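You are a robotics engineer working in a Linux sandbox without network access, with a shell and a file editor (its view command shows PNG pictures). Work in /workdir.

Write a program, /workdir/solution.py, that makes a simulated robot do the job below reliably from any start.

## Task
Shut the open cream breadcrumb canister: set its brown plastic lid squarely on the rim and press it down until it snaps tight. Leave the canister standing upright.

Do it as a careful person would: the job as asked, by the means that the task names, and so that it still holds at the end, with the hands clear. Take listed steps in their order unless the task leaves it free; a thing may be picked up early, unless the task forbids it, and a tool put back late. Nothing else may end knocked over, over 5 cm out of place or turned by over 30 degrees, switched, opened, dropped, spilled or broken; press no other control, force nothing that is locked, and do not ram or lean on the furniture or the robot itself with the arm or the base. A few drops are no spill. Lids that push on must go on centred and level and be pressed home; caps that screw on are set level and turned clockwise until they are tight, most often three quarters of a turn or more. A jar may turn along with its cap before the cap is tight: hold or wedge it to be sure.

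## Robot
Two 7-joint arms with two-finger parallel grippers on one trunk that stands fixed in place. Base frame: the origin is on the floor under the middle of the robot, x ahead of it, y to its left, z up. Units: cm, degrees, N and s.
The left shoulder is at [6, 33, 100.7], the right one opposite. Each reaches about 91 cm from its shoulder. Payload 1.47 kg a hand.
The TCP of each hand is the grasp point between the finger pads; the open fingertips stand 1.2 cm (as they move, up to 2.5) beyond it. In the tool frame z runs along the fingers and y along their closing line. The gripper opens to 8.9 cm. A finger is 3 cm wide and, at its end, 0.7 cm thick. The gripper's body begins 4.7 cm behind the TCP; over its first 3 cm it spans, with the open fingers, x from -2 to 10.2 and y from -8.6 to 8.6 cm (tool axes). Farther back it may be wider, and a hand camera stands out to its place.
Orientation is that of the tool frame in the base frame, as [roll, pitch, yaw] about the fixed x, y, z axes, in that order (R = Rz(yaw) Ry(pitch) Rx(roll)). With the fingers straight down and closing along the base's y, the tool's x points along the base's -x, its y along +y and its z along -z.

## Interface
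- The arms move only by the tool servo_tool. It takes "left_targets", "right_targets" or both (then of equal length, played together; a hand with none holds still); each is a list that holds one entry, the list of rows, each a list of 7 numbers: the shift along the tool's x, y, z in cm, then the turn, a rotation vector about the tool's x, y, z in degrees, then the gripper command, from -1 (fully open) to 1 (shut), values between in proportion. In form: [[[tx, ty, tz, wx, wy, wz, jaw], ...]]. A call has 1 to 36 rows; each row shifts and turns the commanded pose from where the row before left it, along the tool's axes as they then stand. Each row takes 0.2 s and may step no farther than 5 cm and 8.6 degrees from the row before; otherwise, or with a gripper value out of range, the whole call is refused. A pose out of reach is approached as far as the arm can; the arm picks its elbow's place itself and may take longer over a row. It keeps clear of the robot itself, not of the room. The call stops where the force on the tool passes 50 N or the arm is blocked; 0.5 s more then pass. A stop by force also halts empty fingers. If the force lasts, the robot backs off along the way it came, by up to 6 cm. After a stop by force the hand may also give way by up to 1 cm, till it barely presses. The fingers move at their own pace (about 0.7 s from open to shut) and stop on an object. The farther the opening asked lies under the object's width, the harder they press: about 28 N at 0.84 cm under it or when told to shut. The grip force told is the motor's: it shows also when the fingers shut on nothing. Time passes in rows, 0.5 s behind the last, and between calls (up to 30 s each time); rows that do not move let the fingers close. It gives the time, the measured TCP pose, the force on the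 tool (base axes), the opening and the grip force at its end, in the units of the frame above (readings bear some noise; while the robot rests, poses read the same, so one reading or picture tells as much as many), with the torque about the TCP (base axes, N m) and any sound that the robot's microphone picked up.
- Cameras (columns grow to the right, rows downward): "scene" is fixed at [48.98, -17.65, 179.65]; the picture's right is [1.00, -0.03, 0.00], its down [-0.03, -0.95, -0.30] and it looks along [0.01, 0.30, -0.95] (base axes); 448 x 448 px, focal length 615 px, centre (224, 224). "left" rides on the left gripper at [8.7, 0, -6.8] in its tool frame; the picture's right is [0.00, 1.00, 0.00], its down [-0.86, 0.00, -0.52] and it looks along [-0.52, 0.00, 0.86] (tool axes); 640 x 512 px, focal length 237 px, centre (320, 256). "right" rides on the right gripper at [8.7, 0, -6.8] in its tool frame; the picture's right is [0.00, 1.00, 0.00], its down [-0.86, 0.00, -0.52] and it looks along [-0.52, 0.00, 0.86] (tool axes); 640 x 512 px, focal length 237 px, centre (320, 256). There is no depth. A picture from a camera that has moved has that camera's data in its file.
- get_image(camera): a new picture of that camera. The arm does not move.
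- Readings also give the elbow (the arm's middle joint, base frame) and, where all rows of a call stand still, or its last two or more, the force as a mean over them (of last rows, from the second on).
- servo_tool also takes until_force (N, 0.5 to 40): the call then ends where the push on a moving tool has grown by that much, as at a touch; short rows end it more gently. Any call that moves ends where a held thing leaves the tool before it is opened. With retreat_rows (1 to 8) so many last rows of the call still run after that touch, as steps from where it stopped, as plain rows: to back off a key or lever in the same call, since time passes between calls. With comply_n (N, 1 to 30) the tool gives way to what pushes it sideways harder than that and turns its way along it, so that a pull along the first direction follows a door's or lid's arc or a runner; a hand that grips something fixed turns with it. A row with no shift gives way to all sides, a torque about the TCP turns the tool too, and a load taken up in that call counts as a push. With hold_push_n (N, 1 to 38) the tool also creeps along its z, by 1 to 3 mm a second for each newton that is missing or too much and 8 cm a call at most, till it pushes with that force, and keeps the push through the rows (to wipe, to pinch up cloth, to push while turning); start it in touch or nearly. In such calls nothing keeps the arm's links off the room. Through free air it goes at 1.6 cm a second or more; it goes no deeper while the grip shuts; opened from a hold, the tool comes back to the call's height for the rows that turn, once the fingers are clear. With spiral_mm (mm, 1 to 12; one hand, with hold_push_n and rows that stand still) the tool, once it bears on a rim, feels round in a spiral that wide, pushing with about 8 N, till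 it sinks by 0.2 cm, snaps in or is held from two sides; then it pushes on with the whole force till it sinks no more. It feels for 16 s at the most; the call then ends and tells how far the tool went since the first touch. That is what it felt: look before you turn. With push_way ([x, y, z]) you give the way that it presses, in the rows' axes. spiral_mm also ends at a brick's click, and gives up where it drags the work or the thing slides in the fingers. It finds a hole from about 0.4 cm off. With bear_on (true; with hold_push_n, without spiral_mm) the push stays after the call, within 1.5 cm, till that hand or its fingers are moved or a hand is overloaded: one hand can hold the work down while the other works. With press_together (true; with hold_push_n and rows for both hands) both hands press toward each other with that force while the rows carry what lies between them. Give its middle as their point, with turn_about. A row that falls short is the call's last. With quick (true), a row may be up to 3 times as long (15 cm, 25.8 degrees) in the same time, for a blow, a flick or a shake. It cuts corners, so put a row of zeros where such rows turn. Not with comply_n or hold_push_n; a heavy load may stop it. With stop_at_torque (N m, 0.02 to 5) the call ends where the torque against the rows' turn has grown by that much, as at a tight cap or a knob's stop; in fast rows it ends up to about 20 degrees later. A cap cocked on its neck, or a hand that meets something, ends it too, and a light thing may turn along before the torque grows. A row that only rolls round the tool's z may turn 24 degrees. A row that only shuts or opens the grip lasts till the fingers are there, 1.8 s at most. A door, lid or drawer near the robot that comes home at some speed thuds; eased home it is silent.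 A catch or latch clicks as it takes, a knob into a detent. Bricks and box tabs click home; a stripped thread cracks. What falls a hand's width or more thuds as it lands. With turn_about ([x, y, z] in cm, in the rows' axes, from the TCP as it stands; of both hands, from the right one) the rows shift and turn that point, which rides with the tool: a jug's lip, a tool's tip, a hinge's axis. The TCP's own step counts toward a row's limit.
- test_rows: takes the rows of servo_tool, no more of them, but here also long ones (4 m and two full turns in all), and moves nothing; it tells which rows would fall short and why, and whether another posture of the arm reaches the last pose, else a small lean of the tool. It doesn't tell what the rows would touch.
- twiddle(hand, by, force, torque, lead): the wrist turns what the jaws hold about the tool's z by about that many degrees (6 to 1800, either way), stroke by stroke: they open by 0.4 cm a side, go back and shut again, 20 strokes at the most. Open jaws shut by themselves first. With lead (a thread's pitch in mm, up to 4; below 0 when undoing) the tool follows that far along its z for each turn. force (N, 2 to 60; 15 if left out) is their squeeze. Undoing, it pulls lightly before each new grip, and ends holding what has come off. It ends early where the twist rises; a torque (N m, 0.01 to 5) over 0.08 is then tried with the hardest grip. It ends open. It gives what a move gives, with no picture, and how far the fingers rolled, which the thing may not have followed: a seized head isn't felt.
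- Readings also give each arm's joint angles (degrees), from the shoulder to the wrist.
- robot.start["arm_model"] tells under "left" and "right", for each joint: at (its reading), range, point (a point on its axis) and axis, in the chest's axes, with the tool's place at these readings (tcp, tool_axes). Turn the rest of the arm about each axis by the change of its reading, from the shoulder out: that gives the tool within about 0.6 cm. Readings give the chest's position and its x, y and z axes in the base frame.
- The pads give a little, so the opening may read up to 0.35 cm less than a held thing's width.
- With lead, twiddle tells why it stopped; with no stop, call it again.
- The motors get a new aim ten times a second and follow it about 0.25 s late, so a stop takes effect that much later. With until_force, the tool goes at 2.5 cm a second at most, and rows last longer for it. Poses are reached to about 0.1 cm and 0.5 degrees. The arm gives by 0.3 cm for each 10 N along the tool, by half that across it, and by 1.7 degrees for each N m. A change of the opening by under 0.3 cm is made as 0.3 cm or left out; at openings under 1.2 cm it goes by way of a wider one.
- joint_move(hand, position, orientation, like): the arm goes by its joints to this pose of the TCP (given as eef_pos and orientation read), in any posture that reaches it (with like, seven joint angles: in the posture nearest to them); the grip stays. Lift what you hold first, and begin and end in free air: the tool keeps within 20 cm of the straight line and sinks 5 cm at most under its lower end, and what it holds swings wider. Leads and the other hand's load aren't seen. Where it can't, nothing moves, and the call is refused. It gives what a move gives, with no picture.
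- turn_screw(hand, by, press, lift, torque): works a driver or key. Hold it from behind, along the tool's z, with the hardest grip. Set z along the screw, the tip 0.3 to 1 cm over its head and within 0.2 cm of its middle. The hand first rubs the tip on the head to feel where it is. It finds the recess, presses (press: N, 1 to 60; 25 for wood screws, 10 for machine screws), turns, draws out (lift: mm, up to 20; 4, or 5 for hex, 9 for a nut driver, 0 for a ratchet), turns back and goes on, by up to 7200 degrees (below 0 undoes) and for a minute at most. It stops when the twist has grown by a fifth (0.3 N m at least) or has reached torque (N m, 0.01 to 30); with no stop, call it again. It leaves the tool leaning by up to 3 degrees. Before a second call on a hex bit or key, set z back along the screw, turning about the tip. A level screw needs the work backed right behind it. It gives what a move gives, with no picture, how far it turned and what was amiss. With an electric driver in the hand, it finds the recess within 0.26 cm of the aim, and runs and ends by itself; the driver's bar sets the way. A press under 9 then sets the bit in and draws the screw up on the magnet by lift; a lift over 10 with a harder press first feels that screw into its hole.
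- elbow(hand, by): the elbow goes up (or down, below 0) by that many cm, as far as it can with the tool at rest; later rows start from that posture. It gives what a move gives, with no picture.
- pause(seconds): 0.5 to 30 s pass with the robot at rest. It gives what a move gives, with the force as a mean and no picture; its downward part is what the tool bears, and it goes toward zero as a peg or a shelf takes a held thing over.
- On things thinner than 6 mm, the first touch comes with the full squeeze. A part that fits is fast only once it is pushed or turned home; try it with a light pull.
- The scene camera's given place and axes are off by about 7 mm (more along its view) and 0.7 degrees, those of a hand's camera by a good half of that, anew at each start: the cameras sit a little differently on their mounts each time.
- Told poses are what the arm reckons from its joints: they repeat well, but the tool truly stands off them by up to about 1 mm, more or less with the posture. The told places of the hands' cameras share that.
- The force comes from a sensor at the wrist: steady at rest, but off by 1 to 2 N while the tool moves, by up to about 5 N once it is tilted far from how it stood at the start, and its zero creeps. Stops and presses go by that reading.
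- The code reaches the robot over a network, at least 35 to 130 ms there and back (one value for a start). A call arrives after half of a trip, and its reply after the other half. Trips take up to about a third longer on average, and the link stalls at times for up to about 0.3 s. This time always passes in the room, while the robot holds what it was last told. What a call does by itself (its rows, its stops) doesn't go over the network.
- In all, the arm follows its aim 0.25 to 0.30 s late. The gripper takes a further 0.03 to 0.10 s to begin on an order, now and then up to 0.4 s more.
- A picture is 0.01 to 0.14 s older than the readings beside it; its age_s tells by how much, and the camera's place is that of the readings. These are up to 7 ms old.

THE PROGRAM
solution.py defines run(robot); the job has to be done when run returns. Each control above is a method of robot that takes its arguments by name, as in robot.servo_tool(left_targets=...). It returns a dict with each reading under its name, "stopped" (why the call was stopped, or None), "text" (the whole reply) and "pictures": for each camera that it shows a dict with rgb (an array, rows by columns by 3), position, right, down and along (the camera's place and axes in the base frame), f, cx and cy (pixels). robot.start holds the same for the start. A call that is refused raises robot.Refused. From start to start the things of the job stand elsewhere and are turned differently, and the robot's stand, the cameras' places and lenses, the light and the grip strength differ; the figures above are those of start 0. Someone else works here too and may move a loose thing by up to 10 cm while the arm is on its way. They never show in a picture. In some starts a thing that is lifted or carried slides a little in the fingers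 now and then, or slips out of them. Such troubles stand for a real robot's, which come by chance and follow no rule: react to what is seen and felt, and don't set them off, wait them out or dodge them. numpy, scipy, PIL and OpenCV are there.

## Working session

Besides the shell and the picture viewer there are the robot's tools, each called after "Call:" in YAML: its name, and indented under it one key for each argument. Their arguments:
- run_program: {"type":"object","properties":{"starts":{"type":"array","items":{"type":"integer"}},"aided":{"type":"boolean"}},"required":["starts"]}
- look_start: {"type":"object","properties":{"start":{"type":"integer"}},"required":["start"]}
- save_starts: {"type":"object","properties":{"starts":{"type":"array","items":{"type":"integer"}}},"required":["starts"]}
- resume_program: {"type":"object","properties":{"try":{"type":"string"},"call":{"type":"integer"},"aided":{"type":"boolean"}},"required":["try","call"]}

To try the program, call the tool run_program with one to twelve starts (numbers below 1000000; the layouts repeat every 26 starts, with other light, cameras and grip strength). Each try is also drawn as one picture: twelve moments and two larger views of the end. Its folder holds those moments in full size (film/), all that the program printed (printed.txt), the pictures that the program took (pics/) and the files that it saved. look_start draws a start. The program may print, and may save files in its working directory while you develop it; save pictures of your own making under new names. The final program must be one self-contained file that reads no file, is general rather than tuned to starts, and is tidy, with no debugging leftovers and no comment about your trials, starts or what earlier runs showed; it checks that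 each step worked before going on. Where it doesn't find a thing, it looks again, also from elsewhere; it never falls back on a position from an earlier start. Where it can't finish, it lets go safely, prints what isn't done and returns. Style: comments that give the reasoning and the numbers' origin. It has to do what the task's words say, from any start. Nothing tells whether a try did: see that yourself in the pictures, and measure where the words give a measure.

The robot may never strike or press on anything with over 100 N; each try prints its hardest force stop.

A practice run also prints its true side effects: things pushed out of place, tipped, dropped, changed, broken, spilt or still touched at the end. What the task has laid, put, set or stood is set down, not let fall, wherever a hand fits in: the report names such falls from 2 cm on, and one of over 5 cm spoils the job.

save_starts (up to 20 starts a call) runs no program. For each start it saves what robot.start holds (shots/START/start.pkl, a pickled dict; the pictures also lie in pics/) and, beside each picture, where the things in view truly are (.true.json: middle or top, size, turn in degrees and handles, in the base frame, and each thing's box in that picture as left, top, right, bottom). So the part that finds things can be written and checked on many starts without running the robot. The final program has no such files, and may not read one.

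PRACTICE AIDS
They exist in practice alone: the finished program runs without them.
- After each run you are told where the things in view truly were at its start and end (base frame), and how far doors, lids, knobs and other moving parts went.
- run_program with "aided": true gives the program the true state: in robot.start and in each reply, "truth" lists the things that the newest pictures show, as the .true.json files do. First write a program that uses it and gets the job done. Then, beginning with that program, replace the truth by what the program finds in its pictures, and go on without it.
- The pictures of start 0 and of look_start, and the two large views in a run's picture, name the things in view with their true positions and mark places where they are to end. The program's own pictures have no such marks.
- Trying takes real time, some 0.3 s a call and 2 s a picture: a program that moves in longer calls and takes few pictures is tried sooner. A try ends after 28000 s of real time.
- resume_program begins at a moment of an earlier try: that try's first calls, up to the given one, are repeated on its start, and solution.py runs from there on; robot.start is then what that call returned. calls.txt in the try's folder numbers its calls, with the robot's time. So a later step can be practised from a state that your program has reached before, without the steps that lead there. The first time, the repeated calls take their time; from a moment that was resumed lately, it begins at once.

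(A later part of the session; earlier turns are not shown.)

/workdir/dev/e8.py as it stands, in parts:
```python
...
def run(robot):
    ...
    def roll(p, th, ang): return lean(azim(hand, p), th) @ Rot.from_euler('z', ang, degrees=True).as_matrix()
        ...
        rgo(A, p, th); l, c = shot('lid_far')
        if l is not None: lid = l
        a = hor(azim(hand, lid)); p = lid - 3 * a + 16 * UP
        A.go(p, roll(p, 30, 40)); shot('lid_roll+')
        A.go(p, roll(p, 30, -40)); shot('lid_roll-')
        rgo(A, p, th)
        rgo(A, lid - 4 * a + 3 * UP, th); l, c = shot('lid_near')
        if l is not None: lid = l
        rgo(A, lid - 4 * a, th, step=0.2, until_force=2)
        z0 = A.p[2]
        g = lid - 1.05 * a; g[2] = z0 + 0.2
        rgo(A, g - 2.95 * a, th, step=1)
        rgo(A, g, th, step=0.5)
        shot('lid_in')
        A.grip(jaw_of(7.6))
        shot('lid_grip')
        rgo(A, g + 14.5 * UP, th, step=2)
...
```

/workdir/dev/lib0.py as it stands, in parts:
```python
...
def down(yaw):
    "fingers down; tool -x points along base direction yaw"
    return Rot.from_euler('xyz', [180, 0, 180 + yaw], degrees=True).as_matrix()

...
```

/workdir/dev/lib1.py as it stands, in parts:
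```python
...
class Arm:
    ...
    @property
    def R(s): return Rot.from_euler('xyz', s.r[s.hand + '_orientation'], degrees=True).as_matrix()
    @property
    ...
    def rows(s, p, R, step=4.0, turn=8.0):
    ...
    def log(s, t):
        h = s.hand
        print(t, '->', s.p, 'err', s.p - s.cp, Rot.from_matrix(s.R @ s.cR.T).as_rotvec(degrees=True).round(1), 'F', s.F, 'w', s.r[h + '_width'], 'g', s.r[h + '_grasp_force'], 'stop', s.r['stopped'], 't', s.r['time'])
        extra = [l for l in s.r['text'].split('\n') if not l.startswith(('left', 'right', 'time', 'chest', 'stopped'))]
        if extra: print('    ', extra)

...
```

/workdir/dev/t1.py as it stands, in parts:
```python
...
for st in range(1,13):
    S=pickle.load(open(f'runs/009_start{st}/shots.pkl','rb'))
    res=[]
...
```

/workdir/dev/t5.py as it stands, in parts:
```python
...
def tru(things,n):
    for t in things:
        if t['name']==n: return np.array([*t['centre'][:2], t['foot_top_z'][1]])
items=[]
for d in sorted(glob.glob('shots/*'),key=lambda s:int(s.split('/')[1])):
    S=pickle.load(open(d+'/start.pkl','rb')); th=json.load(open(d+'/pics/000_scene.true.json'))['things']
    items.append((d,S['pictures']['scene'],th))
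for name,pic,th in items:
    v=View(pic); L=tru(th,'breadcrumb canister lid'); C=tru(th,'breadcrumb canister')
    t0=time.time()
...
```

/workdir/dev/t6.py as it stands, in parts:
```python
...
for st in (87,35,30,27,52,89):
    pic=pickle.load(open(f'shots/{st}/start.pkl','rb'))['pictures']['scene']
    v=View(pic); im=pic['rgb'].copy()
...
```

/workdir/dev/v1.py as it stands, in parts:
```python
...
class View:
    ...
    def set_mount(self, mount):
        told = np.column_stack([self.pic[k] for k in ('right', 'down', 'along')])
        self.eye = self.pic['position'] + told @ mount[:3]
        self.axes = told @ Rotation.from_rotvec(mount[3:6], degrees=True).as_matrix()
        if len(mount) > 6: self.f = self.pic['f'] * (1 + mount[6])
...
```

View /workdir/tmp/m.png

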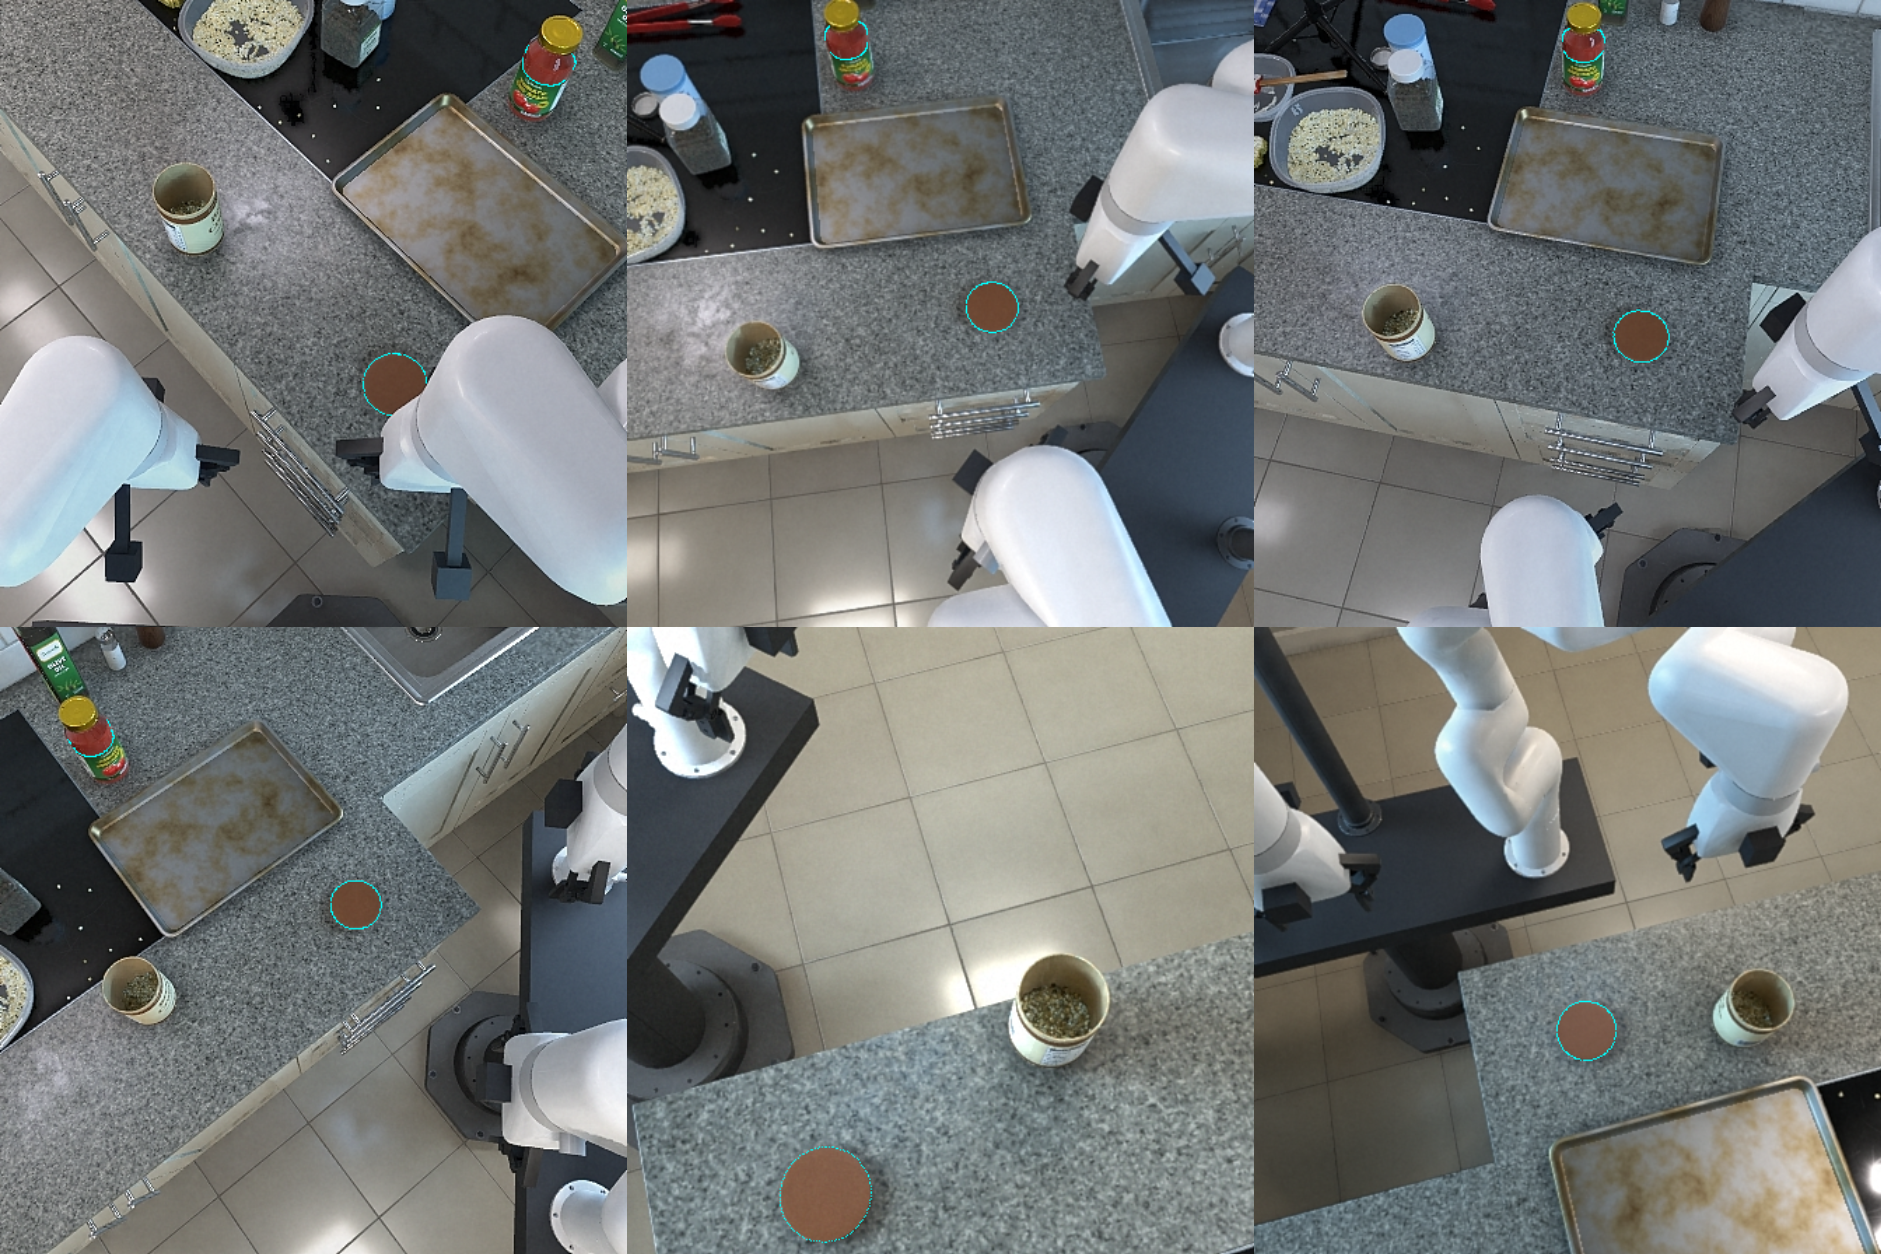

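```bash
cd /workdir; cat > dev/core.py <<'EOF'
"""Shut the breadcrumb canister: set its lid squarely on the rim and press it until it snaps.

One hand does the job, leaning forward so that its camera looks straight down on what it holds.
It measures the rim, takes the lid by its side, lowers it into its seat, lets go and presses it
home with the shut fingertips. Units are cm, degrees and N, places are in the base frame, and
the place of the lid or the rim is the middle of its top.
"""
import cv2
import numpy as np
from scipy.ndimage import gaussian_filter1d, map_coordinates
from scipy.optimize import least_squares
from scipy.signal import fftconvolve
from scipy.spatial.transform import Rotation

UP = np.array([0.0, 0.0, 1.0])

# The two things, as measured.
LID_R, LID_H = 4.41, 0.9    # radius of the lid's outline, and its height
CAN_R, CAN_H = 4.2, 12.0    # the canister's outer radius, and its height
RIM_R = 4.1                 # middle of the bright line that its 0.2 cm wall shows from above
SEAT = 0.5                  # a centred lid sinks this far over the rim before it is pressed
PLAY = 0.13                 # room between the lid's skirt and the wall, on each side

# The robot, from its description and its arm model.
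SHOULDER = {'left': np.array([6.0, 33.0, 100.7]), 'right': np.array([6.0, -33.0, 100.7])}
OPENING = 8.88
FINGER_HALF_WIDTH = 1.5
TIP_OPEN, TIP_SHUT = 1.29, 2.49     # how far the fingertips stand beyond the TCP
# Outline of the leaning hand below the rim's height, as (ahead, left) of the lid that it takes:
# camera, fingers, linkage (8.6 cm to each side) and body, with the 3 cm that it slides in.
HAND_PLAN = np.float32([(3.2, 3.5), (1, 5.5), (-2.5, 8.6), (-13, 8.6), (-21, 6),
                        (-21, -6), (-13, -8.6), (-2.5, -8.6), (1, -5.5), (3.2, -3.5)])

TRAVEL = 6.0        # TCP over the rim in transit: 3 cm are left under the fingers or a held lid
GUARD = 8.0         # force that ends a move near things; the sensor is off by 2 N while moving
ROUNDS = 10         # a slip, a missed seat or a moved thing each cost one round


class Setback(Exception):
    """A step did not work; the job goes on from a fresh look."""


class GiveUp(Exception):
    """The job cannot be finished."""


# ------------------------------------------------------------------------------------ geometry

def level(v):
    """The horizontal part of a vector."""
    return np.array([v[0], v[1], 0.0])


def span(a, b):
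    """Horizontal distance between two places."""
    return float(np.linalg.norm(level(a - b)))


def bearing(v):
    return float(np.degrees(np.arctan2(v[1], v[0])))


def heading(yaw):
    return np.array([np.cos(np.radians(yaw)), np.sin(np.radians(yaw)), 0.0])


def at_height(place, z):
    return np.array([place[0], place[1], z])


def ring(centre, radius, n=120):
    return centre + radius * np.array([heading(yaw) for yaw in np.arange(n) * 360 / n])


def tool_axes(yaw, lean, roll=0.0):
    """Fingers leaning from straight down toward `yaw`, closing level, with the camera on top."""
    return Rotation.from_euler('ZYZ', [yaw, 180 - lean, roll], degrees=True).as_matrix()


def low_corner(lean, tip):
    """The lowest edge of the leaning fingers, as (ahead of, below) the TCP."""
    s, c = np.sin(np.radians(lean)), np.cos(np.radians(lean))
    return tip * s - FINGER_HALF_WIDTH * c, tip * c + FINGER_HALF_WIDTH * s


# -------------------------------------------------------------------------------------- vision

class View:
    """A picture with its camera; `mount` corrects the told camera by a shift and a turn."""

    def __init__(self, picture, mount=np.zeros(6)):
        rgb = picture['rgb'].astype(np.float32)
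        # Most of the room is grey, so the median hue is the camera's colour cast.
        sample = rgb.reshape(-1, 3)[::7]
        self.rgb = rgb / np.median((sample + 1) / (sample.mean(1, keepdims=True) + 1), axis=0)
        self.size = np.array(rgb.shape[1::-1])
        self.f = picture['f']
        self.middle = np.array([picture['cx'], picture['cy']]) - 0.5
        self.told_eye = np.array(picture['position'], float)
        self.told_axes = np.column_stack([picture[k] for k in ('right', 'down', 'along')])
        self.eye, self.axes = self.mounted(mount)

    def mounted(self, mount):
        turn = Rotation.from_rotvec(mount[3:], degrees=True).as_matrix()
        return self.told_eye + self.told_axes @ mount[:3], self.told_axes @ turn

    def remounted(self, place, mount):
        """Where a place measured in this view lies if the camera is mounted otherwise."""
        eye, axes = self.mounted(mount)
        return eye + axes @ np.linalg.solve(self.axes, place - self.eye)

    def project(self, points):
        local = (points - self.eye) @ self.axes
        return self.middle + self.f * local[..., :2] / np.maximum(local[..., 2:], 1e-3)

    def on_plane(self, pixels, z):
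        """Where the pixels' rays meet the level plane at height z."""
        xy = (pixels - self.middle) / self.f
        rays = np.column_stack([xy, np.ones(len(xy))]) @ self.axes.T
        return self.eye + rays * (z - self.eye[2]) / np.minimum(rays[:, 2:], -1e-3)

    def hue(self, centre):
        """Median log(red / green) and log(green / blue) inside a circle of the things' size."""
        pixels = self.project(np.vstack([ring(centre, r, 24) for r in (1.5, 2.5, 3.3)]))
        u, v = np.clip(np.round(pixels), 0, self.size - 1).astype(int).T
        return -np.diff(np.log(np.median(self.rgb[v, u], axis=0) + 6))

    def trace(self, image, outline, reach, detector):
        """The pixels where `detector` answers best, within `reach` px across an outline."""
        pixels = self.project(outline)
        along = np.roll(pixels, -1, 0) - np.roll(pixels, 1, 0)
        along /= np.linalg.norm(along, axis=1, keepdims=True) + 1e-9
        across = along[:, ::-1] * [1, -1]
        across *= np.sign(np.sum(across * (pixels - pixels.mean(0))))
        steps = np.arange(-reach - 4, reach + 4.1, 0.25)     # 4 px more for the filters' ends
        lines = pixels[:, None] + steps[:, None] * across[:, None]
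        profiles = np.mean([map_coordinates(image, (lines + k * along[:, None]).T[::-1], order=1,
                                            mode='nearest').T for k in (-1.5, 0, 1.5)], axis=0)
        answer = detector(profiles)[:, 16:-16]
        best = answer.argmax(1)
        found = lines[np.arange(len(lines)), best + 16]
        good = (answer.max(1) > 1) & (best > 0) & (best < answer.shape[1] - 1)
        return found[good & np.all((found > 2) & (found < self.size - 3), axis=1)]

    def fit_circle(self, centre, radius, depths, trace):
        """Fit a level circle of known radius; its apparent size gives its height.

        `depths` are the heights under the top at which the thing adds to its outline.
        Returns the middle and the share of the outline that was found within 0.8 px.
        """
        def misfit(c, pixels):
            off = [np.linalg.norm(self.on_plane(pixels, c[2] - d)[:, :2] - c[:2], axis=1)
                   for d in depths]
            return (np.min(off, axis=0) - radius) * scale

        for share in (0.16, 0.08, 0.04, 0.0):       # search widths, as shares of the radius
            depth = (centre - self.eye) @ self.axes[:, 2]
            if depth < 5:
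                return centre, 0.0
            scale = self.f / depth
            reach = max(2, round(share * radius * scale))
            pixels = trace(centre, reach)
            if len(pixels) < 30:
                return centre, 0.0
            for soft in (reach / 3, 0.5):
                centre = least_squares(misfit, centre, args=(pixels,), loss='cauchy',
                                       f_scale=soft).x
        return centre, np.sum(np.abs(misfit(centre, pixels)) < 0.8) / 120


def brown_blobs(view):
    """Rough places of the lid, were it one of the reddish brown patches in the picture."""
    r, g, b = np.moveaxis(np.log(cv2.GaussianBlur(view.rgb, (0, 0), 1.2) + 6), -1, 0)
    brown = (r - g) - 0.4 * np.abs(g - b)       # lid 0.25 to 0.45; floor, tray, crumbs below 0.15
    thinnest = cv2.getStructuringElement(cv2.MORPH_ELLIPSE, (13, 13))   # drops the label's bands
    for threshold in (0.2, 0.1, 0.3):
        mask = cv2.morphologyEx(np.uint8(brown > threshold), cv2.MORPH_OPEN, thinnest)
        for contour in cv2.findContours(mask, cv2.RETR_EXTERNAL, cv2.CHAIN_APPROX_NONE)[0]:
            if cv2.contourArea(contour) > 400:
                # A level circle stays a circle on any level plane; only its size changes.
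                flat = view.on_plane(contour[:, 0].astype(float), view.eye[2] - 100) - view.eye
                (x, y), radius = cv2.minEnclosingCircle(np.float32(flat[:, :2]))
                yield view.eye + np.array([x, y, -100]) * LID_R / radius


def find_lid(view, guess=None):
    """The lid's place, or None."""
    tint = view.rgb[..., 0] - view.rgb[..., 1]

    def trace(top, reach):
        outline = ring(top, LID_R)
        # Where the lid's side faces the camera, the outline is its lower edge.
        outline[np.sum((outline - top) * (view.eye - outline), axis=1) > 0, 2] -= LID_H
        return view.trace(tint, outline, reach, lambda p: -3 * gaussian_filter1d(p, 4, order=1))

    best, best_share = None, 0.62
    for rough in ([] if guess is None else [guess]) + list(brown_blobs(view)):
        top, share = view.fit_circle(rough, LID_R, (0, LID_H / 2, LID_H), trace)
        red, yellow = view.hue(top)
        # The lid's red is 0.3 to 0.55; tomato red lies above 0.75.
        if share > best_share and max(0.15, 0.8 * yellow) < red < 0.7:
            best, best_share = top, share
        if best_share > 0.9:
            break
    return best


def round_edges(view, cream, z):
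    """Rough places of the rim: where edges close a circle of its size near height z."""
    cell = 0.12
    corners = view.on_plane(view.size * np.array([(0, 0), (0, 1), (1, 0), (1, 1.0)]), z)[:, :2]
    sight = 1.6 * (view.eye[2] - z) + CAN_R     # beyond 58 degrees a circle is too flat to use
    low = np.maximum(corners.min(0), view.eye[:2] - sight)
    high = np.minimum(corners.max(0), view.eye[:2] + sight)
    if np.any(high - low < 2 * CAN_R):
        return
    x, y = np.meshgrid(np.arange(low[0], high[0], cell), np.arange(low[1], high[1], cell))
    pixels = np.float32(view.project(np.dstack([x, y, np.full_like(x, z)])))
    plan = cv2.remap(cream, pixels, None, cv2.INTER_LINEAR, borderMode=cv2.BORDER_REPLICATE)
    dy, dx = np.gradient(cv2.GaussianBlur(plan, (0, 0), 1.0))
    # Squaring the gradient drops its sign, so the score is 1 if all edges on the circle run along
    # it, whatever lies behind them, and near 0 on the speckled counter.
    edges = (dx + 1j * dy) ** 2 / (dx ** 2 + dy ** 2 + 1.5 ** 2)
    grid = np.arange(-45, 46) * cell
    offset = grid + 1j * grid[:, None]
    sizes = (0.86, 0.93, 1.0, 1.07, 1.14)       # the height may be some cm off
    scores = []
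    for size in sizes:
        band = np.exp(-0.5 * ((np.abs(offset) - size * RIM_R) / 0.18) ** 2)
        kernel = band * np.exp(-2j * np.angle(offset)) / band.sum()
        scores.append(fftconvolve(edges, kernel, mode='same').real)
    scores = np.array(scores)
    for _ in range(5):
        k, i, j = np.unravel_index(scores.argmax(), scores.shape)
        if scores[k, i, j] < 0.3:
            return
        yield view.eye + (np.array([x[i, j], y[i, j], z]) - view.eye) / sizes[k]
        scores[:, np.hypot(x - x[i, j], y - y[i, j]) < 2.5] = 0


def find_rim(view, z):
    """The place of the open canister's rim, which is expected near height z, or None."""
    if view.eye[2] < z + 8:
        return None
    r, g, b = np.moveaxis(view.rgb, -1, 0)
    bright = (r + g - b) / 2

    def trace(top, reach):
        return view.trace(bright, ring(top, RIM_R), reach,
                          lambda p: gaussian_filter1d(p, 2.5) - gaussian_filter1d(p, 6))

    for rough in round_edges(view, bright - 0.3 * b, z):
        top, share = view.fit_circle(rough, RIM_R, (0,), trace)
        red, yellow = view.hue(top)
        # Inner wall and crumbs are yellowish (0.25 to 0.45) with little red, unlike the lid.
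        if share > 0.55 and abs(top[2] - z) < 5 and yellow > max(0.1, 1.2 * red):
            return top
    return None


def fit_mount(rim_sightings, lid_touch=None):
    """How the hand's camera sits on its mount, from several views of the rim.

    Only the right mount puts the rim in one place in all views. They leave the shift along the
    fingers open; a sighting of the lid with its height as found by touch settles that.
    Returns the mount, the rim's place and the largest disagreement that is left.
    """
    def misses(x):
        return np.array([view.remounted(rim, x[:6]) - x[6:] for view, rim in rim_sightings])

    def errors(x):
        # Each term is divided by its spread: the mount is off by about 0.4 cm and 0.4 degrees,
        # and a circle's size tells its height less well than its outline tells its middle.
        terms = [x[:6] / 0.4, (misses(x) / [0.03, 0.03, 0.08]).ravel()]
        if lid_touch:
            view, lid, z = lid_touch
            terms.append([(view.remounted(lid, x[:6])[2] - z) / 0.06])
        return np.concatenate(terms)

    x = least_squares(errors, np.r_[np.zeros(6), rim_sightings[-1][1]]).x
    return x[:6], x[6:], np.abs(misses(x)[:, :2]).max()


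# ----------------------------------------------------------------------------------------- arms

class Arm:
    """One arm with its hand and camera. `log` is shared: the newest reading and all sounds."""

    def __init__(self, robot, side, log):
        self.robot, self.side, self.log = robot, side, log
        self.shoulder = SHOULDER[side]
        self.jaw = -1.0
        self.lean = 45.0
        self.at_work = False
        self.mount = np.zeros(6)

    def read(self, name):
        return np.array(self.log['reading'][f'{self.side}_{name}'], float)

    @property
    def place(self):
        return self.read('eef_pos')

    @property
    def axes(self):
        return Rotation.from_euler('xyz', self.read('orientation'), degrees=True).as_matrix()

    def call(self, control, **arguments):
        """Run a control, note what it tells, and return why it was stopped, if it was."""
        reply = control(**arguments)
        self.log['reading'] = reply
        self.log['heard'] += str(reply.get('heard', ''))
        return reply['stopped']

    def play(self, rows, **options):
        for i in range(0, len(rows), 36):
            targets = [[[*map(float, row), self.jaw] for row in rows[i:i + 36]]]
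            stopped = self.call(self.robot.servo_tool, **{f'{self.side}_targets': targets},
                                **options)
            if stopped:
                return stopped
        return None

    def rest(self):
        """The arm still creeps by half a millimetre when a move returns."""
        self.call(self.robot.pause, seconds=0.5)

    def look(self):
        self.rest()
        return View(self.robot.get_image(camera=self.side)['pictures'][self.side], self.mount)

    def set_opening(self, width):
        self.jaw = 1 - 2 * width / OPENING
        self.play([np.zeros(6)])

    def outward(self, place):
        """The yaw that keeps the whole arm in one upright plane through its shoulder."""
        return bearing(place - self.shoulder)

    def head_for(self, place, axes, step, **options):
        """Go straight toward a pose. Rows count from the measured pose, so errors don't add up."""
        start = self.axes
        turn = Rotation.from_matrix(start.T @ axes).as_rotvec(degrees=True)
        shift = place - self.place
        n = int(max(np.linalg.norm(shift) / step, np.linalg.norm(turn) / 6)) + 1
        frames = [start @ Rotation.from_rotvec(turn * k / n, degrees=True).as_matrix()
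                  for k in range(n)]
        return self.play([np.r_[frame.T @ shift, turn] / n for frame in frames], **options)

    def go(self, place, axes=None, step=3.0, within=0.4, guarded=False):
        """Go to a pose, by default leaning outward, and make sure that the hand got there."""
        axes = tool_axes(self.outward(place), self.lean) if axes is None else axes
        for _ in range(4):
            stopped = self.head_for(place, axes, step, **({'until_force': GUARD} if guarded else {}))
            if stopped:
                raise Setback(f'a move was stopped ({stopped})')
            miss = np.linalg.norm(self.place - place)
            skew = np.degrees(Rotation.from_matrix(self.axes.T @ axes).magnitude())
            if miss < within and skew < 1:
                return
        if miss > within + 0.2 or skew > 2:
            raise Setback(f'the {self.side} hand stays {miss:.1f} cm short of a pose')

    def touch_down(self, z, axes, step):
        """Sink toward height z until something is touched; tells whether it was."""
        return bool(self.head_for(at_height(self.place, z), axes, step, until_force=2))

    def rise(self, z):
        """Straight up to height z. Nothing is above the hand, and a stop must not hold it down."""
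        for _ in range(3):
            if self.place[2] < z - 0.5:
                self.head_for(at_height(self.place, z), self.axes, 1.5)

    def swing_to(self, place):
        """Reach a leaning pose by the joints, elbow up, where straight moves are followed best."""
        s, c = np.sin(np.radians(self.lean)), np.cos(np.radians(self.lean))
        # Arm model: the wrist lies 24.67 cm behind the TCP and 7.6 cm off its axis; upper arm and
        # forearm are 29.77 and 35.11 cm long and bent by 10.16 and 12.75 degrees.
        out = span(place, self.shoulder) - 24.67 * s - 7.6 * c
        up = place[2] - self.shoulder[2] + 24.67 * c - 7.6 * s
        upper, fore, chord = 29.77, 35.11, np.hypot(out, up)

        def corner(a, b, facing):
            return np.degrees(np.arccos(np.clip((a * a + b * b - facing ** 2) / (2 * a * b), -1, 1)))

        lift = np.degrees(np.arctan2(out, up)) - corner(upper, chord, fore) - 10.16
        bend = 180 - corner(upper, fore, chord) + 10.16 + 12.75
        yaw = self.outward(place)
        joints = [yaw if self.side == 'right' else -yaw, lift, 0, bend, 0,
                  180 - self.lean - lift - bend, 0]
        angles = Rotation.from_matrix(tool_axes(yaw, self.lean)).as_euler('xyz', degrees=True)
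        stopped = self.call(self.robot.joint_move, hand=self.side, position=place.tolist(),
                            orientation=angles.tolist(), like=[float(q) for q in joints])
        if stopped:
            raise Setback(f'a move was stopped ({stopped})')
        self.at_work = True

    def park(self):
        """Out of the other arm's way and the scene camera's view: high, in front of the shoulder."""
        sign = np.sign(self.shoulder[1])
        if self.at_work:
            self.rise(self.shoulder[2] + 20)
            self.swing_to(self.shoulder + 45 * heading(10 * sign) + 25 * UP)
        else:
            self.go(self.shoulder + [29, 7 * sign, 23], tool_axes(180 + 35 * sign, 0), within=3)


# ------------------------------------------------------------------------------------------ job

class Job:
    def __init__(self, robot):
        self.robot = robot
        self.log = {'reading': robot.start, 'heard': ''}
        self.arms = [Arm(robot, side, self.log) for side in SHOULDER]
        self.arm = None             # the arm that does the job
        self.lid = self.rim = None  # where they were last seen
        self.lid_home = None        # where the lid last lay on the counter
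        self.rim_sightings = []     # the views that fix the working hand's camera
        self.held = None            # the lid's place in the tool's frame while it is held

    @property
    def counter(self):
        return self.rim[2] - CAN_H

    @property
    def lid_on_canister(self):
        return self.lid[2] > self.rim[2] - 1

    # Finding the things

    def scene(self):
        return View(self.robot.get_image(camera='scene')['pictures']['scene'])

    def first_views(self):
        """The pictures at hand, then the scene with the arms aside, then a sweep of each hand."""
        for camera in ('scene', 'left', 'right'):
            yield View(self.robot.start['pictures'][camera])
        for arm in self.arms:
            arm.park()
        yield self.scene()
        for arm in self.arms:
            for yaw in (-35, 0, 35):
                arm.swing_to(arm.shoulder + 52 * heading(yaw) + 25 * UP)
                yield arm.look()
            arm.park()

    def survey(self):
        """Find both things roughly. The lid lies on the counter and so tells the rim's height."""
        views = []
        for view in self.first_views():
            views.append(view)
            if self.lid is None:
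                self.lid = self.lid_home = find_lid(view)
            while views and self.lid is not None:
                self.rim = find_rim(views.pop(0), self.lid[2] - LID_H + CAN_H)
                if self.rim is not None:
                    return
        raise GiveUp('the lid was not found' if self.lid is None else 'the canister was not found')

    def hover(self, place, height=TRAVEL):
        """Bring the hand's camera over a place, or as near as the arm reaches, above everything."""
        arm = self.arm
        distance = np.clip(span(place, arm.shoulder) - 2, 38, 80)
        goal = at_height(arm.shoulder + distance * heading(arm.outward(place)), self.rim[2] + height)
        arm.rise(self.rim[2] + TRAVEL)
        arm.go(goal)

    def search(self, find, last, name):
        """Look for a thing from over its last place, then from higher up and from all round it."""
        for shift, height in [(np.zeros(3), TRAVEL + 2), (np.zeros(3), TRAVEL + 10)] + [
                (step, TRAVEL + 8) for step in ring(np.zeros(3), 16, 5)]:
            self.hover(last + shift, height)
            found = find(self.arm.look())
            if found is not None:
                return found
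        found = find(self.scene())
        if found is None:
            raise GiveUp(f'the {name} is no longer to be found')
        return found

    def locate_lid(self):
        """Measure the lid from right above it, and note where the canister stands by then."""
        def find(view):
            lid = find_lid(view)
            if lid is None or not self.counter - 4 < lid[2] < self.rim[2] + 4:
                return None
            rim = find_rim(view, self.rim[2])
            if rim is not None and span(rim, self.rim) > 1.5:
                self.rim = at_height(rim, self.rim[2])
            return lid

        for _ in range(3):
            last, self.lid = self.lid, self.search(find, self.lid, 'lid')
            if span(last, self.lid) < 4:
                break
        if not self.lid_on_canister:
            self.lid_home = self.lid
        elif span(self.lid, self.rim) > CAN_R:      # the canister was moved with the lid on it
            self.rim = at_height(self.lid, self.rim[2])

    # Choosing and readying an arm

    def grip_yaw(self, arm):
        """The least turn from outward that lets the hand down at the lid clear of the canister."""
        outward = arm.outward(self.lid)
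        for turn in sorted(range(-60, 61, 5), key=abs):
            local = span(self.rim, self.lid) * heading(bearing(self.rim - self.lid) - outward - turn)
            gap = -cv2.pointPolygonTest(HAND_PLAN, (float(local[0]), float(local[1])), True) - CAN_R
            if gap > 0.8 or self.lid_on_canister:
                return turn
        return None

    def stretch(self, arm):
        return max(span(self.lid, arm.shoulder), span(self.rim, arm.shoulder))

    def choose_arm(self):
        """Take the arm that reaches both things with the least stretch and turn of the wrist."""
        def cost(arm):
            turn = self.grip_yaw(arm)
            if turn is None or self.stretch(arm) > 89:
                return np.inf
            cost = abs(turn) + 0.2 * self.stretch(arm) + 3 * max(self.stretch(arm) - 76, 0)
            return cost - 25 * (arm is self.arm)        # a change of arms needs a good reason

        arm = min(self.arms, key=cost)
        if cost(arm) == np.inf:
            raise GiveUp('no hand can take the lid and reach the canister')
        # At 45 degrees the arm reaches 84 cm with its elbow still bent; at 57 degrees, 89 cm.
        lean = 45.0 if self.stretch(arm) < 84 else 57.0
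        if arm is not self.arm or lean > arm.lean:
            for other in self.arms:
                if other is not arm:
                    other.park()
            arm.rise(self.rim[2] + 13)
            arm.lean = lean
            arm.swing_to(self.rim - 8 * heading(arm.outward(self.rim)) + 13 * UP)
            self.arm, self.rim_sightings = arm, []

    def stand_off(self):
        """The TCP's place from which the rim shows beside a held lid.

        It lies toward the lid's place, so over the counter, 11 cm off so that the lid hides
        none of the rim, and at most 65 degrees round from behind, or a finger would.
        """
        outward = self.arm.outward(self.rim)
        side = (bearing(self.rim - self.lid_home) - outward + 180) % 360 - 180
        return self.rim - heading(outward) - 11 * heading(outward + np.clip(side, -65, 65)) + 4.5 * UP

    def measure_rim(self):
        """See the rim from five poses: that gives its place and the camera's true mount."""
        arm = self.arm
        self.rim = self.search(lambda view: find_rim(view, self.rim[2]), self.rim, 'canister')
        if span(self.rim, arm.shoulder) > (85 if arm.lean == 45 else 90):
            raise Setback('the canister stands too far for this hand')
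        outward = arm.outward(self.rim)
        ahead = heading(outward)
        poses = [(self.rim - 8 * ahead + 13 * UP, None),
                 (self.rim - 2 * ahead + 8 * UP, tool_axes(outward, arm.lean, 35)),
                 (self.rim - 2 * ahead + 8 * UP, tool_axes(outward, arm.lean, -35)),
                 (self.stand_off(), None),
                 (self.rim - ahead + 4.5 * UP, None)]
        sightings = []
        for place, axes in poses:
            arm.go(place, axes)
            view = arm.look()
            rim = find_rim(view, self.rim[2])
            if rim is None or span(rim, self.rim) > 2:
                raise Setback('the canister is not where it was')
            sightings.append((view, rim))
        mount, rim, disagreement = fit_mount(sightings)
        if disagreement > 0.15:
            raise Setback('the views of the rim disagree')
        arm.mount, self.rim, self.rim_sightings = mount, rim, sightings

    # Handling the lid

    def see_lid(self, expected, tolerance):
        view = self.arm.look()
        lid = find_lid(view, expected)
        if lid is None or span(lid, expected) > tolerance or abs(lid[2] - expected[2]) > 1.5:
            raise Setback('the lid is not where it should be')
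        return view, lid

    def pick(self):
        """Take the lid by its side.

        The lid is as wide as the open jaws, so they cannot come down over it. They slide in
        from behind, just off the counter, until they are nearly at its widest, and squeeze.
        """
        arm = self.arm
        yaw = arm.outward(self.lid) + self.grip_yaw(arm)
        ahead, axes = heading(yaw), tool_axes(yaw, arm.lean)
        corner_ahead, corner_below = low_corner(arm.lean, TIP_OPEN)
        clearance = 0.15            # the tips come 0.06 cm lower as they close on the lid
        # The pads meet the lid's top edge 0.45 cm short of its middle, where it is 8.85 cm wide.
        lead = corner_ahead + (LID_H - clearance) / np.tan(np.radians(arm.lean)) + 0.45

        def grip_place(back=0.0):
            return self.lid - (lead + back) * ahead + (corner_below + clearance - LID_H) * UP

        arm.go(at_height(grip_place(3), self.rim[2] + TRAVEL), axes)
        arm.go(grip_place(3) + 2 * UP, axes, guarded=True)
        view, self.lid = self.see_lid(self.lid, 0.8)
        if not self.lid_on_canister:
            if not arm.touch_down(grip_place()[2] - 1.5, axes, 0.12):
                raise Setback('the fingers found no counter behind the lid')
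            top = arm.place[2] - corner_below + LID_H
            if abs(top - self.lid[2]) > 1.3:
                raise Setback('the fingers touched something other than the counter')
            # The touch completes the camera's mount, which moves what it has measured.
            before = fit_mount(self.rim_sightings)[1] if not arm.touched else None
            if before is not None:
                arm.mount, after, _ = fit_mount(self.rim_sightings, (view, self.lid, top))
                self.rim = self.rim + after - before
                arm.touched = True
            self.lid = at_height(view.remounted(self.lid, arm.mount), top)
        arm.go(grip_place(2.5), axes, step=0.5, within=0.08)
        arm.go(grip_place(), axes, step=0.3, within=0.08, guarded=True)
        self.see_lid(self.lid, 0.7)
        # Well under the lid's width for the full squeeze, but not shut: the tips would grow
        # by 1.2 cm into the counter if the lid got away.
        arm.set_opening(7.6)
        if arm.read('width') < 8.45:
            raise Setback('the grip on the lid is too shallow')
        self.held = arm.axes.T @ (self.lid - arm.place)
        self.see_held()

    def see_held(self):
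        """Check that the lid is still held and see where, as it may slide in the fingers."""
        arm = self.arm
        if arm.read('width') < 8.1:
            raise Setback('the lid has slipped out of the fingers')
        view, self.lid = self.see_lid(arm.place + arm.axes @ self.held, 1.5)
        self.held = arm.axes.T @ (self.lid - arm.place)
        return view

    def let_go(self):
        """Open, back out the way the fingers came in, and rise."""
        arm = self.arm
        self.held = None
        arm.set_opening(OPENING)
        arm.go(arm.place - 3 * heading(bearing(arm.axes[:, 2])), arm.axes, step=0.3, guarded=True)
        arm.rise(self.rim[2] + TRAVEL)

    def check_rim(self):
        """With the lid in hand, see whether the canister still stands where it was measured."""
        for _ in range(4):
            if span(self.rim, self.arm.shoulder) > (85 if self.arm.lean == 45 else 90):
                raise Setback('the canister stands too far for this hand')
            self.arm.go(self.stand_off(), step=1.5)
            rim = find_rim(self.see_held(), self.rim[2])
            if rim is None:
                rim = self.search(lambda view: find_rim(view, self.rim[2]), self.stand_off(),
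                                  'canister')
            elif span(rim, self.rim) < 0.5:
                # From the side the rim is measured to 0.05 cm, from above to half of that.
                if span(rim, self.rim) > 0.1:
                    self.rim = at_height(rim, self.rim[2])
                return
            self.rim = at_height(rim, self.rim[2])
        raise Setback('the canister does not stay in one place')

    def try_seat(self, offset):
        """Centre the lid just over the rim and lower it; tells how far it sank past the rim."""
        arm = self.arm
        axes = tool_axes(arm.outward(self.rim), arm.lean)
        over = self.rim + offset + (LID_H + 0.45) * UP
        arm.go(over - axes @ self.held + 1.2 * UP, axes, step=1.5)
        for _ in range(3):
            arm.go(over - axes @ self.held, axes, step=0.3, within=0.1, guarded=True)
            self.see_held()
            if span(self.lid, over) < 0.04:
                break
        # Slowly, as the stop comes 0.25 s late and the grip is slight.
        arm.touch_down(arm.place[2] - 0.45 - SEAT - 0.4, axes, 0.05)
        return self.rim[2] + LID_H - (arm.place + arm.axes @ self.held)[2]

    def place_lid(self):
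        arm = self.arm
        arm.go(at_height(arm.place, self.rim[2] + 4.5), arm.axes, step=1.0)
        self.check_rim()
        sunk = self.try_seat(np.zeros(3))
        self.let_go()

    def press(self):
        """Press the middle of the seated lid with the shut fingertips until it snaps."""
        arm = self.arm
        yaw = arm.outward(self.lid)
        axes = tool_axes(yaw, arm.lean)
        corner_ahead, corner_below = low_corner(arm.lean, TIP_SHUT)
        contact = self.lid - corner_ahead * heading(yaw) + corner_below * UP
        arm.set_opening(0)
        arm.go(contact + 1.0 * UP, axes, guarded=True)
        if not arm.touch_down(contact[2] - 0.8, axes, 0.1):
            raise Setback('the lid was not under the fingers')
        for force in (25, 35):      # push fits take 30 N at most
            arm.play([np.zeros(6)] * 6, hold_push_n=force, push_way=(arm.axes.T @ -UP).tolist())
            if 'snap' in self.log['heard']:
                break
        arm.rise(self.rim[2] + TRAVEL)
        arm.set_opening(OPENING)

    def one_round(self):
        """Take the job on from whatever state it is in; tells whether it is done."""
        self.choose_arm()
        if not self.rim_sightings:
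            self.measure_rim()
            self.arm.touched = False
        self.locate_lid()
        if self.lid_on_canister and self.lid[2] < self.rim[2] + LID_H - SEAT / 2:
            self.press()
            self.locate_lid()
            return 'snap' in self.log['heard']
        self.pick()
        self.place_lid()
        return False

    def do(self):
        self.survey()
        for _ in range(ROUNDS):
            try:
                if self.one_round():
                    return
            except Setback as setback:
                print(f'Trying again: {setback}.')
                self.let_go()
        raise GiveUp('the lid did not snap shut')


def run(robot):
    job = Job(robot)
    try:
        job.do()
        print('Done: the lid is snapped tight on the upright canister.')
    except GiveUp as reason:
        print(f'Not done: the canister is not shut, as {reason}.')
EOF
cat > dev/t7.py <<'EOF'
import sys, pickle, json, glob, time; sys.path.insert(0,'dev')
from core import *
np.set_printoptions(precision=2, suppress=True, linewidth=190)
def tru(things,n):
    for t in things:
        if t['name']==n: return np.array([*t['centre'][:2], t['foot_top_z'][1]])
def rep(f,t,tol): return '-' if f is None else ('ok' if t is not None and span(f,t)<tol and abs(f[2]-t[2])<tol+1 else 'BAD%s'%f)
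from collections import Counter
cnt=Counter(); t0=time.time(); n=0
for d in sorted(glob.glob('shots/*'),key=lambda s:int(s.split('/')[1])):
    S=pickle.load(open(d+'/start.pkl','rb')); th=json.load(open(d+'/pics/000_scene.true.json'))['things']
    L=tru(th,'breadcrumb canister lid'); C=tru(th,'breadcrumb canister')
    for cam in ('scene','left','right'):
        v=View(S['pictures'][cam]); a=rep(find_lid(v),L,3); b=rep(find_rim(v,102+np.random.uniform(-2.5,2.5)),C,3); n+=1
        cnt[cam,'lid',a[:3]]+=1; cnt[cam,'rim',b[:3]]+=1
        if 'BAD' in a+b or (cam=='scene' and '-' in a+b): print(d,cam,a,b)
for st in range(1,13):
    for s in pickle.load(open(f'runs/009_start{st}/shots.pkl','rb')):
        v=View(s['pic']); L=tru(s['truth'],'breadcrumb canister lid'); C=tru(s['truth'],'breadcrumb canister')
        a=rep(find_lid(v),L,1.6); b=rep(find_rim(v,102+np.random.uniform(-1,1)),C,1.6); n+=1
        cnt[s['tag'],'lid',a[:3]]+=1; cnt[s['tag'],'rim',b[:3]]+=1
        if 'BAD' in a+b: print(st,s['tag'],a,L,b,C)
tags=list(dict.fromkeys(k[0] for k in cnt))
for t in tags: print(t,{k[1:]:v for k,v in sorted(cnt.items()) if k[0]==t})
print((time.time()-t0)/n)
EOF
python3 dev/t7.py
```

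```text
scene {('lid', 'ok'): 53, ('rim', 'ok'): 53}
left {('lid', '-'): 2, ('lid', 'ok'): 51, ('rim', '-'): 23, ('rim', 'ok'): 30}
right {('lid', 'ok'): 53, ('rim', '-'): 45, ('rim', 'ok'): 8}
can_far {('lid', '-'): 4, ('lid', 'ok'): 8, ('rim', 'ok'): 12}
can_over {('lid', '-'): 9, ('lid', 'ok'): 3, ('rim', 'ok'): 12}
can_roll+ {('lid', '-'): 12, ('rim', 'ok'): 12}
can_roll- {('lid', '-'): 11, ('lid', 'ok'): 1, ('rim', 'ok'): 12}
can_near {('lid', '-'): 10, ('lid', 'ok'): 2, ('rim', 'ok'): 12}
can_side {('lid', '-'): 6, ('lid', 'ok'): 6, ('rim', 'ok'): 12}
lid_far {('lid', 'ok'): 12, ('rim', '-'): 7, ('rim', 'ok'): 5}
lid_roll+ {('lid', 'ok'): 12, ('rim', '-'): 7, ('rim', 'ok'): 5}
lid_roll- {('lid', 'ok'): 12, ('rim', '-'): 9, ('rim', 'ok'): 3}
lid_near {('lid', 'ok'): 12, ('rim', '-'): 12}
lid_in {('lid', 'ok'): 12, ('rim', '-'): 12}
lid_grip {('lid', 'ok'): 12, ('rim', '-'): 12}
held_up {('lid', 'ok'): 12, ('rim', '-'): 8, ('rim', 'ok'): 4}
held_side {('lid', 'ok'): 12, ('rim', 'ok'): 12}
held_over {('lid', '-'): 1, ('lid', 'ok'): 11, ('rim', '-'): 10, ('rim', 'ok'): 2}
held_down {('lid', '-'): 1, ('lid', 'ok'): 11, ('rim', '-'): 10, ('rim', 'ok'): 2}
on {('lid', '-'): 1, ('lid', 'ok'): 11, ('rim', '-'): 10, ('rim', 'ok'): 2}
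on_back {('lid', '-'): 1, ('lid', 'ok'): 11, ('rim', '-'): 10, ('rim', 'ok'): 2}
0.5590340830485026
```

```bash
cd /workdir; sed -i "s/\[yaw, 180 - lean, roll\], degrees=True/[yaw, 180 - lean, 180 + roll], degrees=True/" dev/core.py
cat > dev/hook.py <<'EOF'


# ---- development wrapper
import sys as _sys, traceback as _tb
np.set_printoptions(precision=2, suppress=True, linewidth=220)
_LOG = open('log.txt', 'w')
_T = {}
def _l(*a): print(*a, file=_LOG, flush=True)
def _who():
    f = _sys._getframe(2); names = []
    while f:
        s = f.f_locals.get('self')
        if isinstance(s, Job) and f.f_code.co_name not in ('do', 'one_round', '_w'): names.append(f.f_code.co_name)
        f = f.f_back
    return '/'.join(names[::-1])
class _Spy:
    def __init__(s, robot): s._r = robot; s.start = robot.start; s.Refused = robot.Refused; s.n = 0; s.side = 'left'
    def __getattr__(s, name):
        f = getattr(s._r, name)
        def g(**kw):
            r = f(**kw); s.n += 1
            for t in r.get('truth', []) or []:
                if t['name'] == 'breadcrumb canister': _T['rim'] = np.array([*t['centre'][:2], t['foot_top_z'][1], t['tilt']])
                if t['name'] == 'breadcrumb canister lid': _T['lid'] = np.array([*t['centre'][:2], t['foot_top_z'][1], t['tilt']])
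            if name == 'get_image': _l(s.n, _who(), 'IMG', kw['camera'], 'true lid', _T.get('lid'), 'rim', _T.get('rim')); return r
            h = kw.get('hand') or ('left' if 'left_targets' in kw else 'right' if 'right_targets' in kw else s.side); s.side = h
            if name == 'pause' and not r.get('heard'): return r
            rows = kw.get(h + '_targets')
            _l(s.n, _who(), name[:5], h[0], '' if rows is None else 'n%d' % len(rows[0]), {k[:7]: v for k, v in kw.items() if k in ('until_force', 'hold_push_n')} or '',
               np.array(r[h + '_eef_pos']), np.array(r[h + '_orientation']).round(1), 'F', np.array(r[h + '_wrist_force']), 'w', r[h + '_width'], 'q', [round(q) for q in r[h + '_joint angles']], 't', r['time'], (r['stopped'] or '')[:60], r.get('heard', ''))
            return r
        return g
def _wrap(name):
    f = getattr(Job, name)
    def _w(self, *a, **k):
        out = f(self, *a, **k)
        _l('  ==', name, 'lid', self.lid, 'rim', self.rim, 'held', self.held, '' if isinstance(out, (View, tuple)) else out, self.arm.mount if name in ('measure_rim', 'pick') else '')
        return out
    setattr(Job, name, _w)
for _n in ('survey', 'locate_lid', 'measure_rim', 'pick', 'see_held', 'check_rim', 'try_seat', 'press'): _wrap(_n)
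_find_rim = find_rim
def find_rim(view, z):
    r = _find_rim(view, z); _l('     rim seen', r); return r
_run = run
_print = print
def print(*a, **k):
    _print(*a, **k)
    if 'file' not in k: _print('PRINT', *a, file=_LOG, flush=True)
def run(robot):
    try: _run(_Spy(robot))
    except Exception: _l(_tb.format_exc()); raise
EOF
cat dev/core.py dev/hook.py > solution.py
```

```text
(no output)
```

Call:
run_program:
  starts: [6]
  aided: true

```text
start 6: the program ran to its end; ended at 101 s after 70 calls; force stops 0; side effects: none; picture: runs/012_start6/film.png
truly, at the start (base frame, cm): breadcrumb canister middle [63.7, 10.5, 96.0], turned 36.0 degrees; breadcrumb canister lid middle [48.8, -10.6, 90.4], turned -135.0 degrees
truly, at the end (base frame, cm): breadcrumb canister lid middle [63.7, 10.5, 101.9], turned -111.0 degrees; top right drawer unit drawer middle [57.2, -14.8, 78.1], slid to 0.0 (shut 0.0, open 47.5); baking tray middle [75.3, -23.0, 90.9], turned -135.0 degrees
truly, parts that move: top right drawer unit drawer slides from 0 (shut) to 475 (open) mm: 0 at the start, 0 to 0 on the way, 0 at the end; second right drawer unit drawer slides from 0 (shut) to 475 (open) mm: 0 at the start, 0 to 0 on the way, 0 at the end; third right drawer unit drawer slides from 0 (shut) to 475 (open) mm: 0 at the start, 0 to 0 on the way, 0 at the end
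Done: the lid is snapped tight on the upright canister.
```

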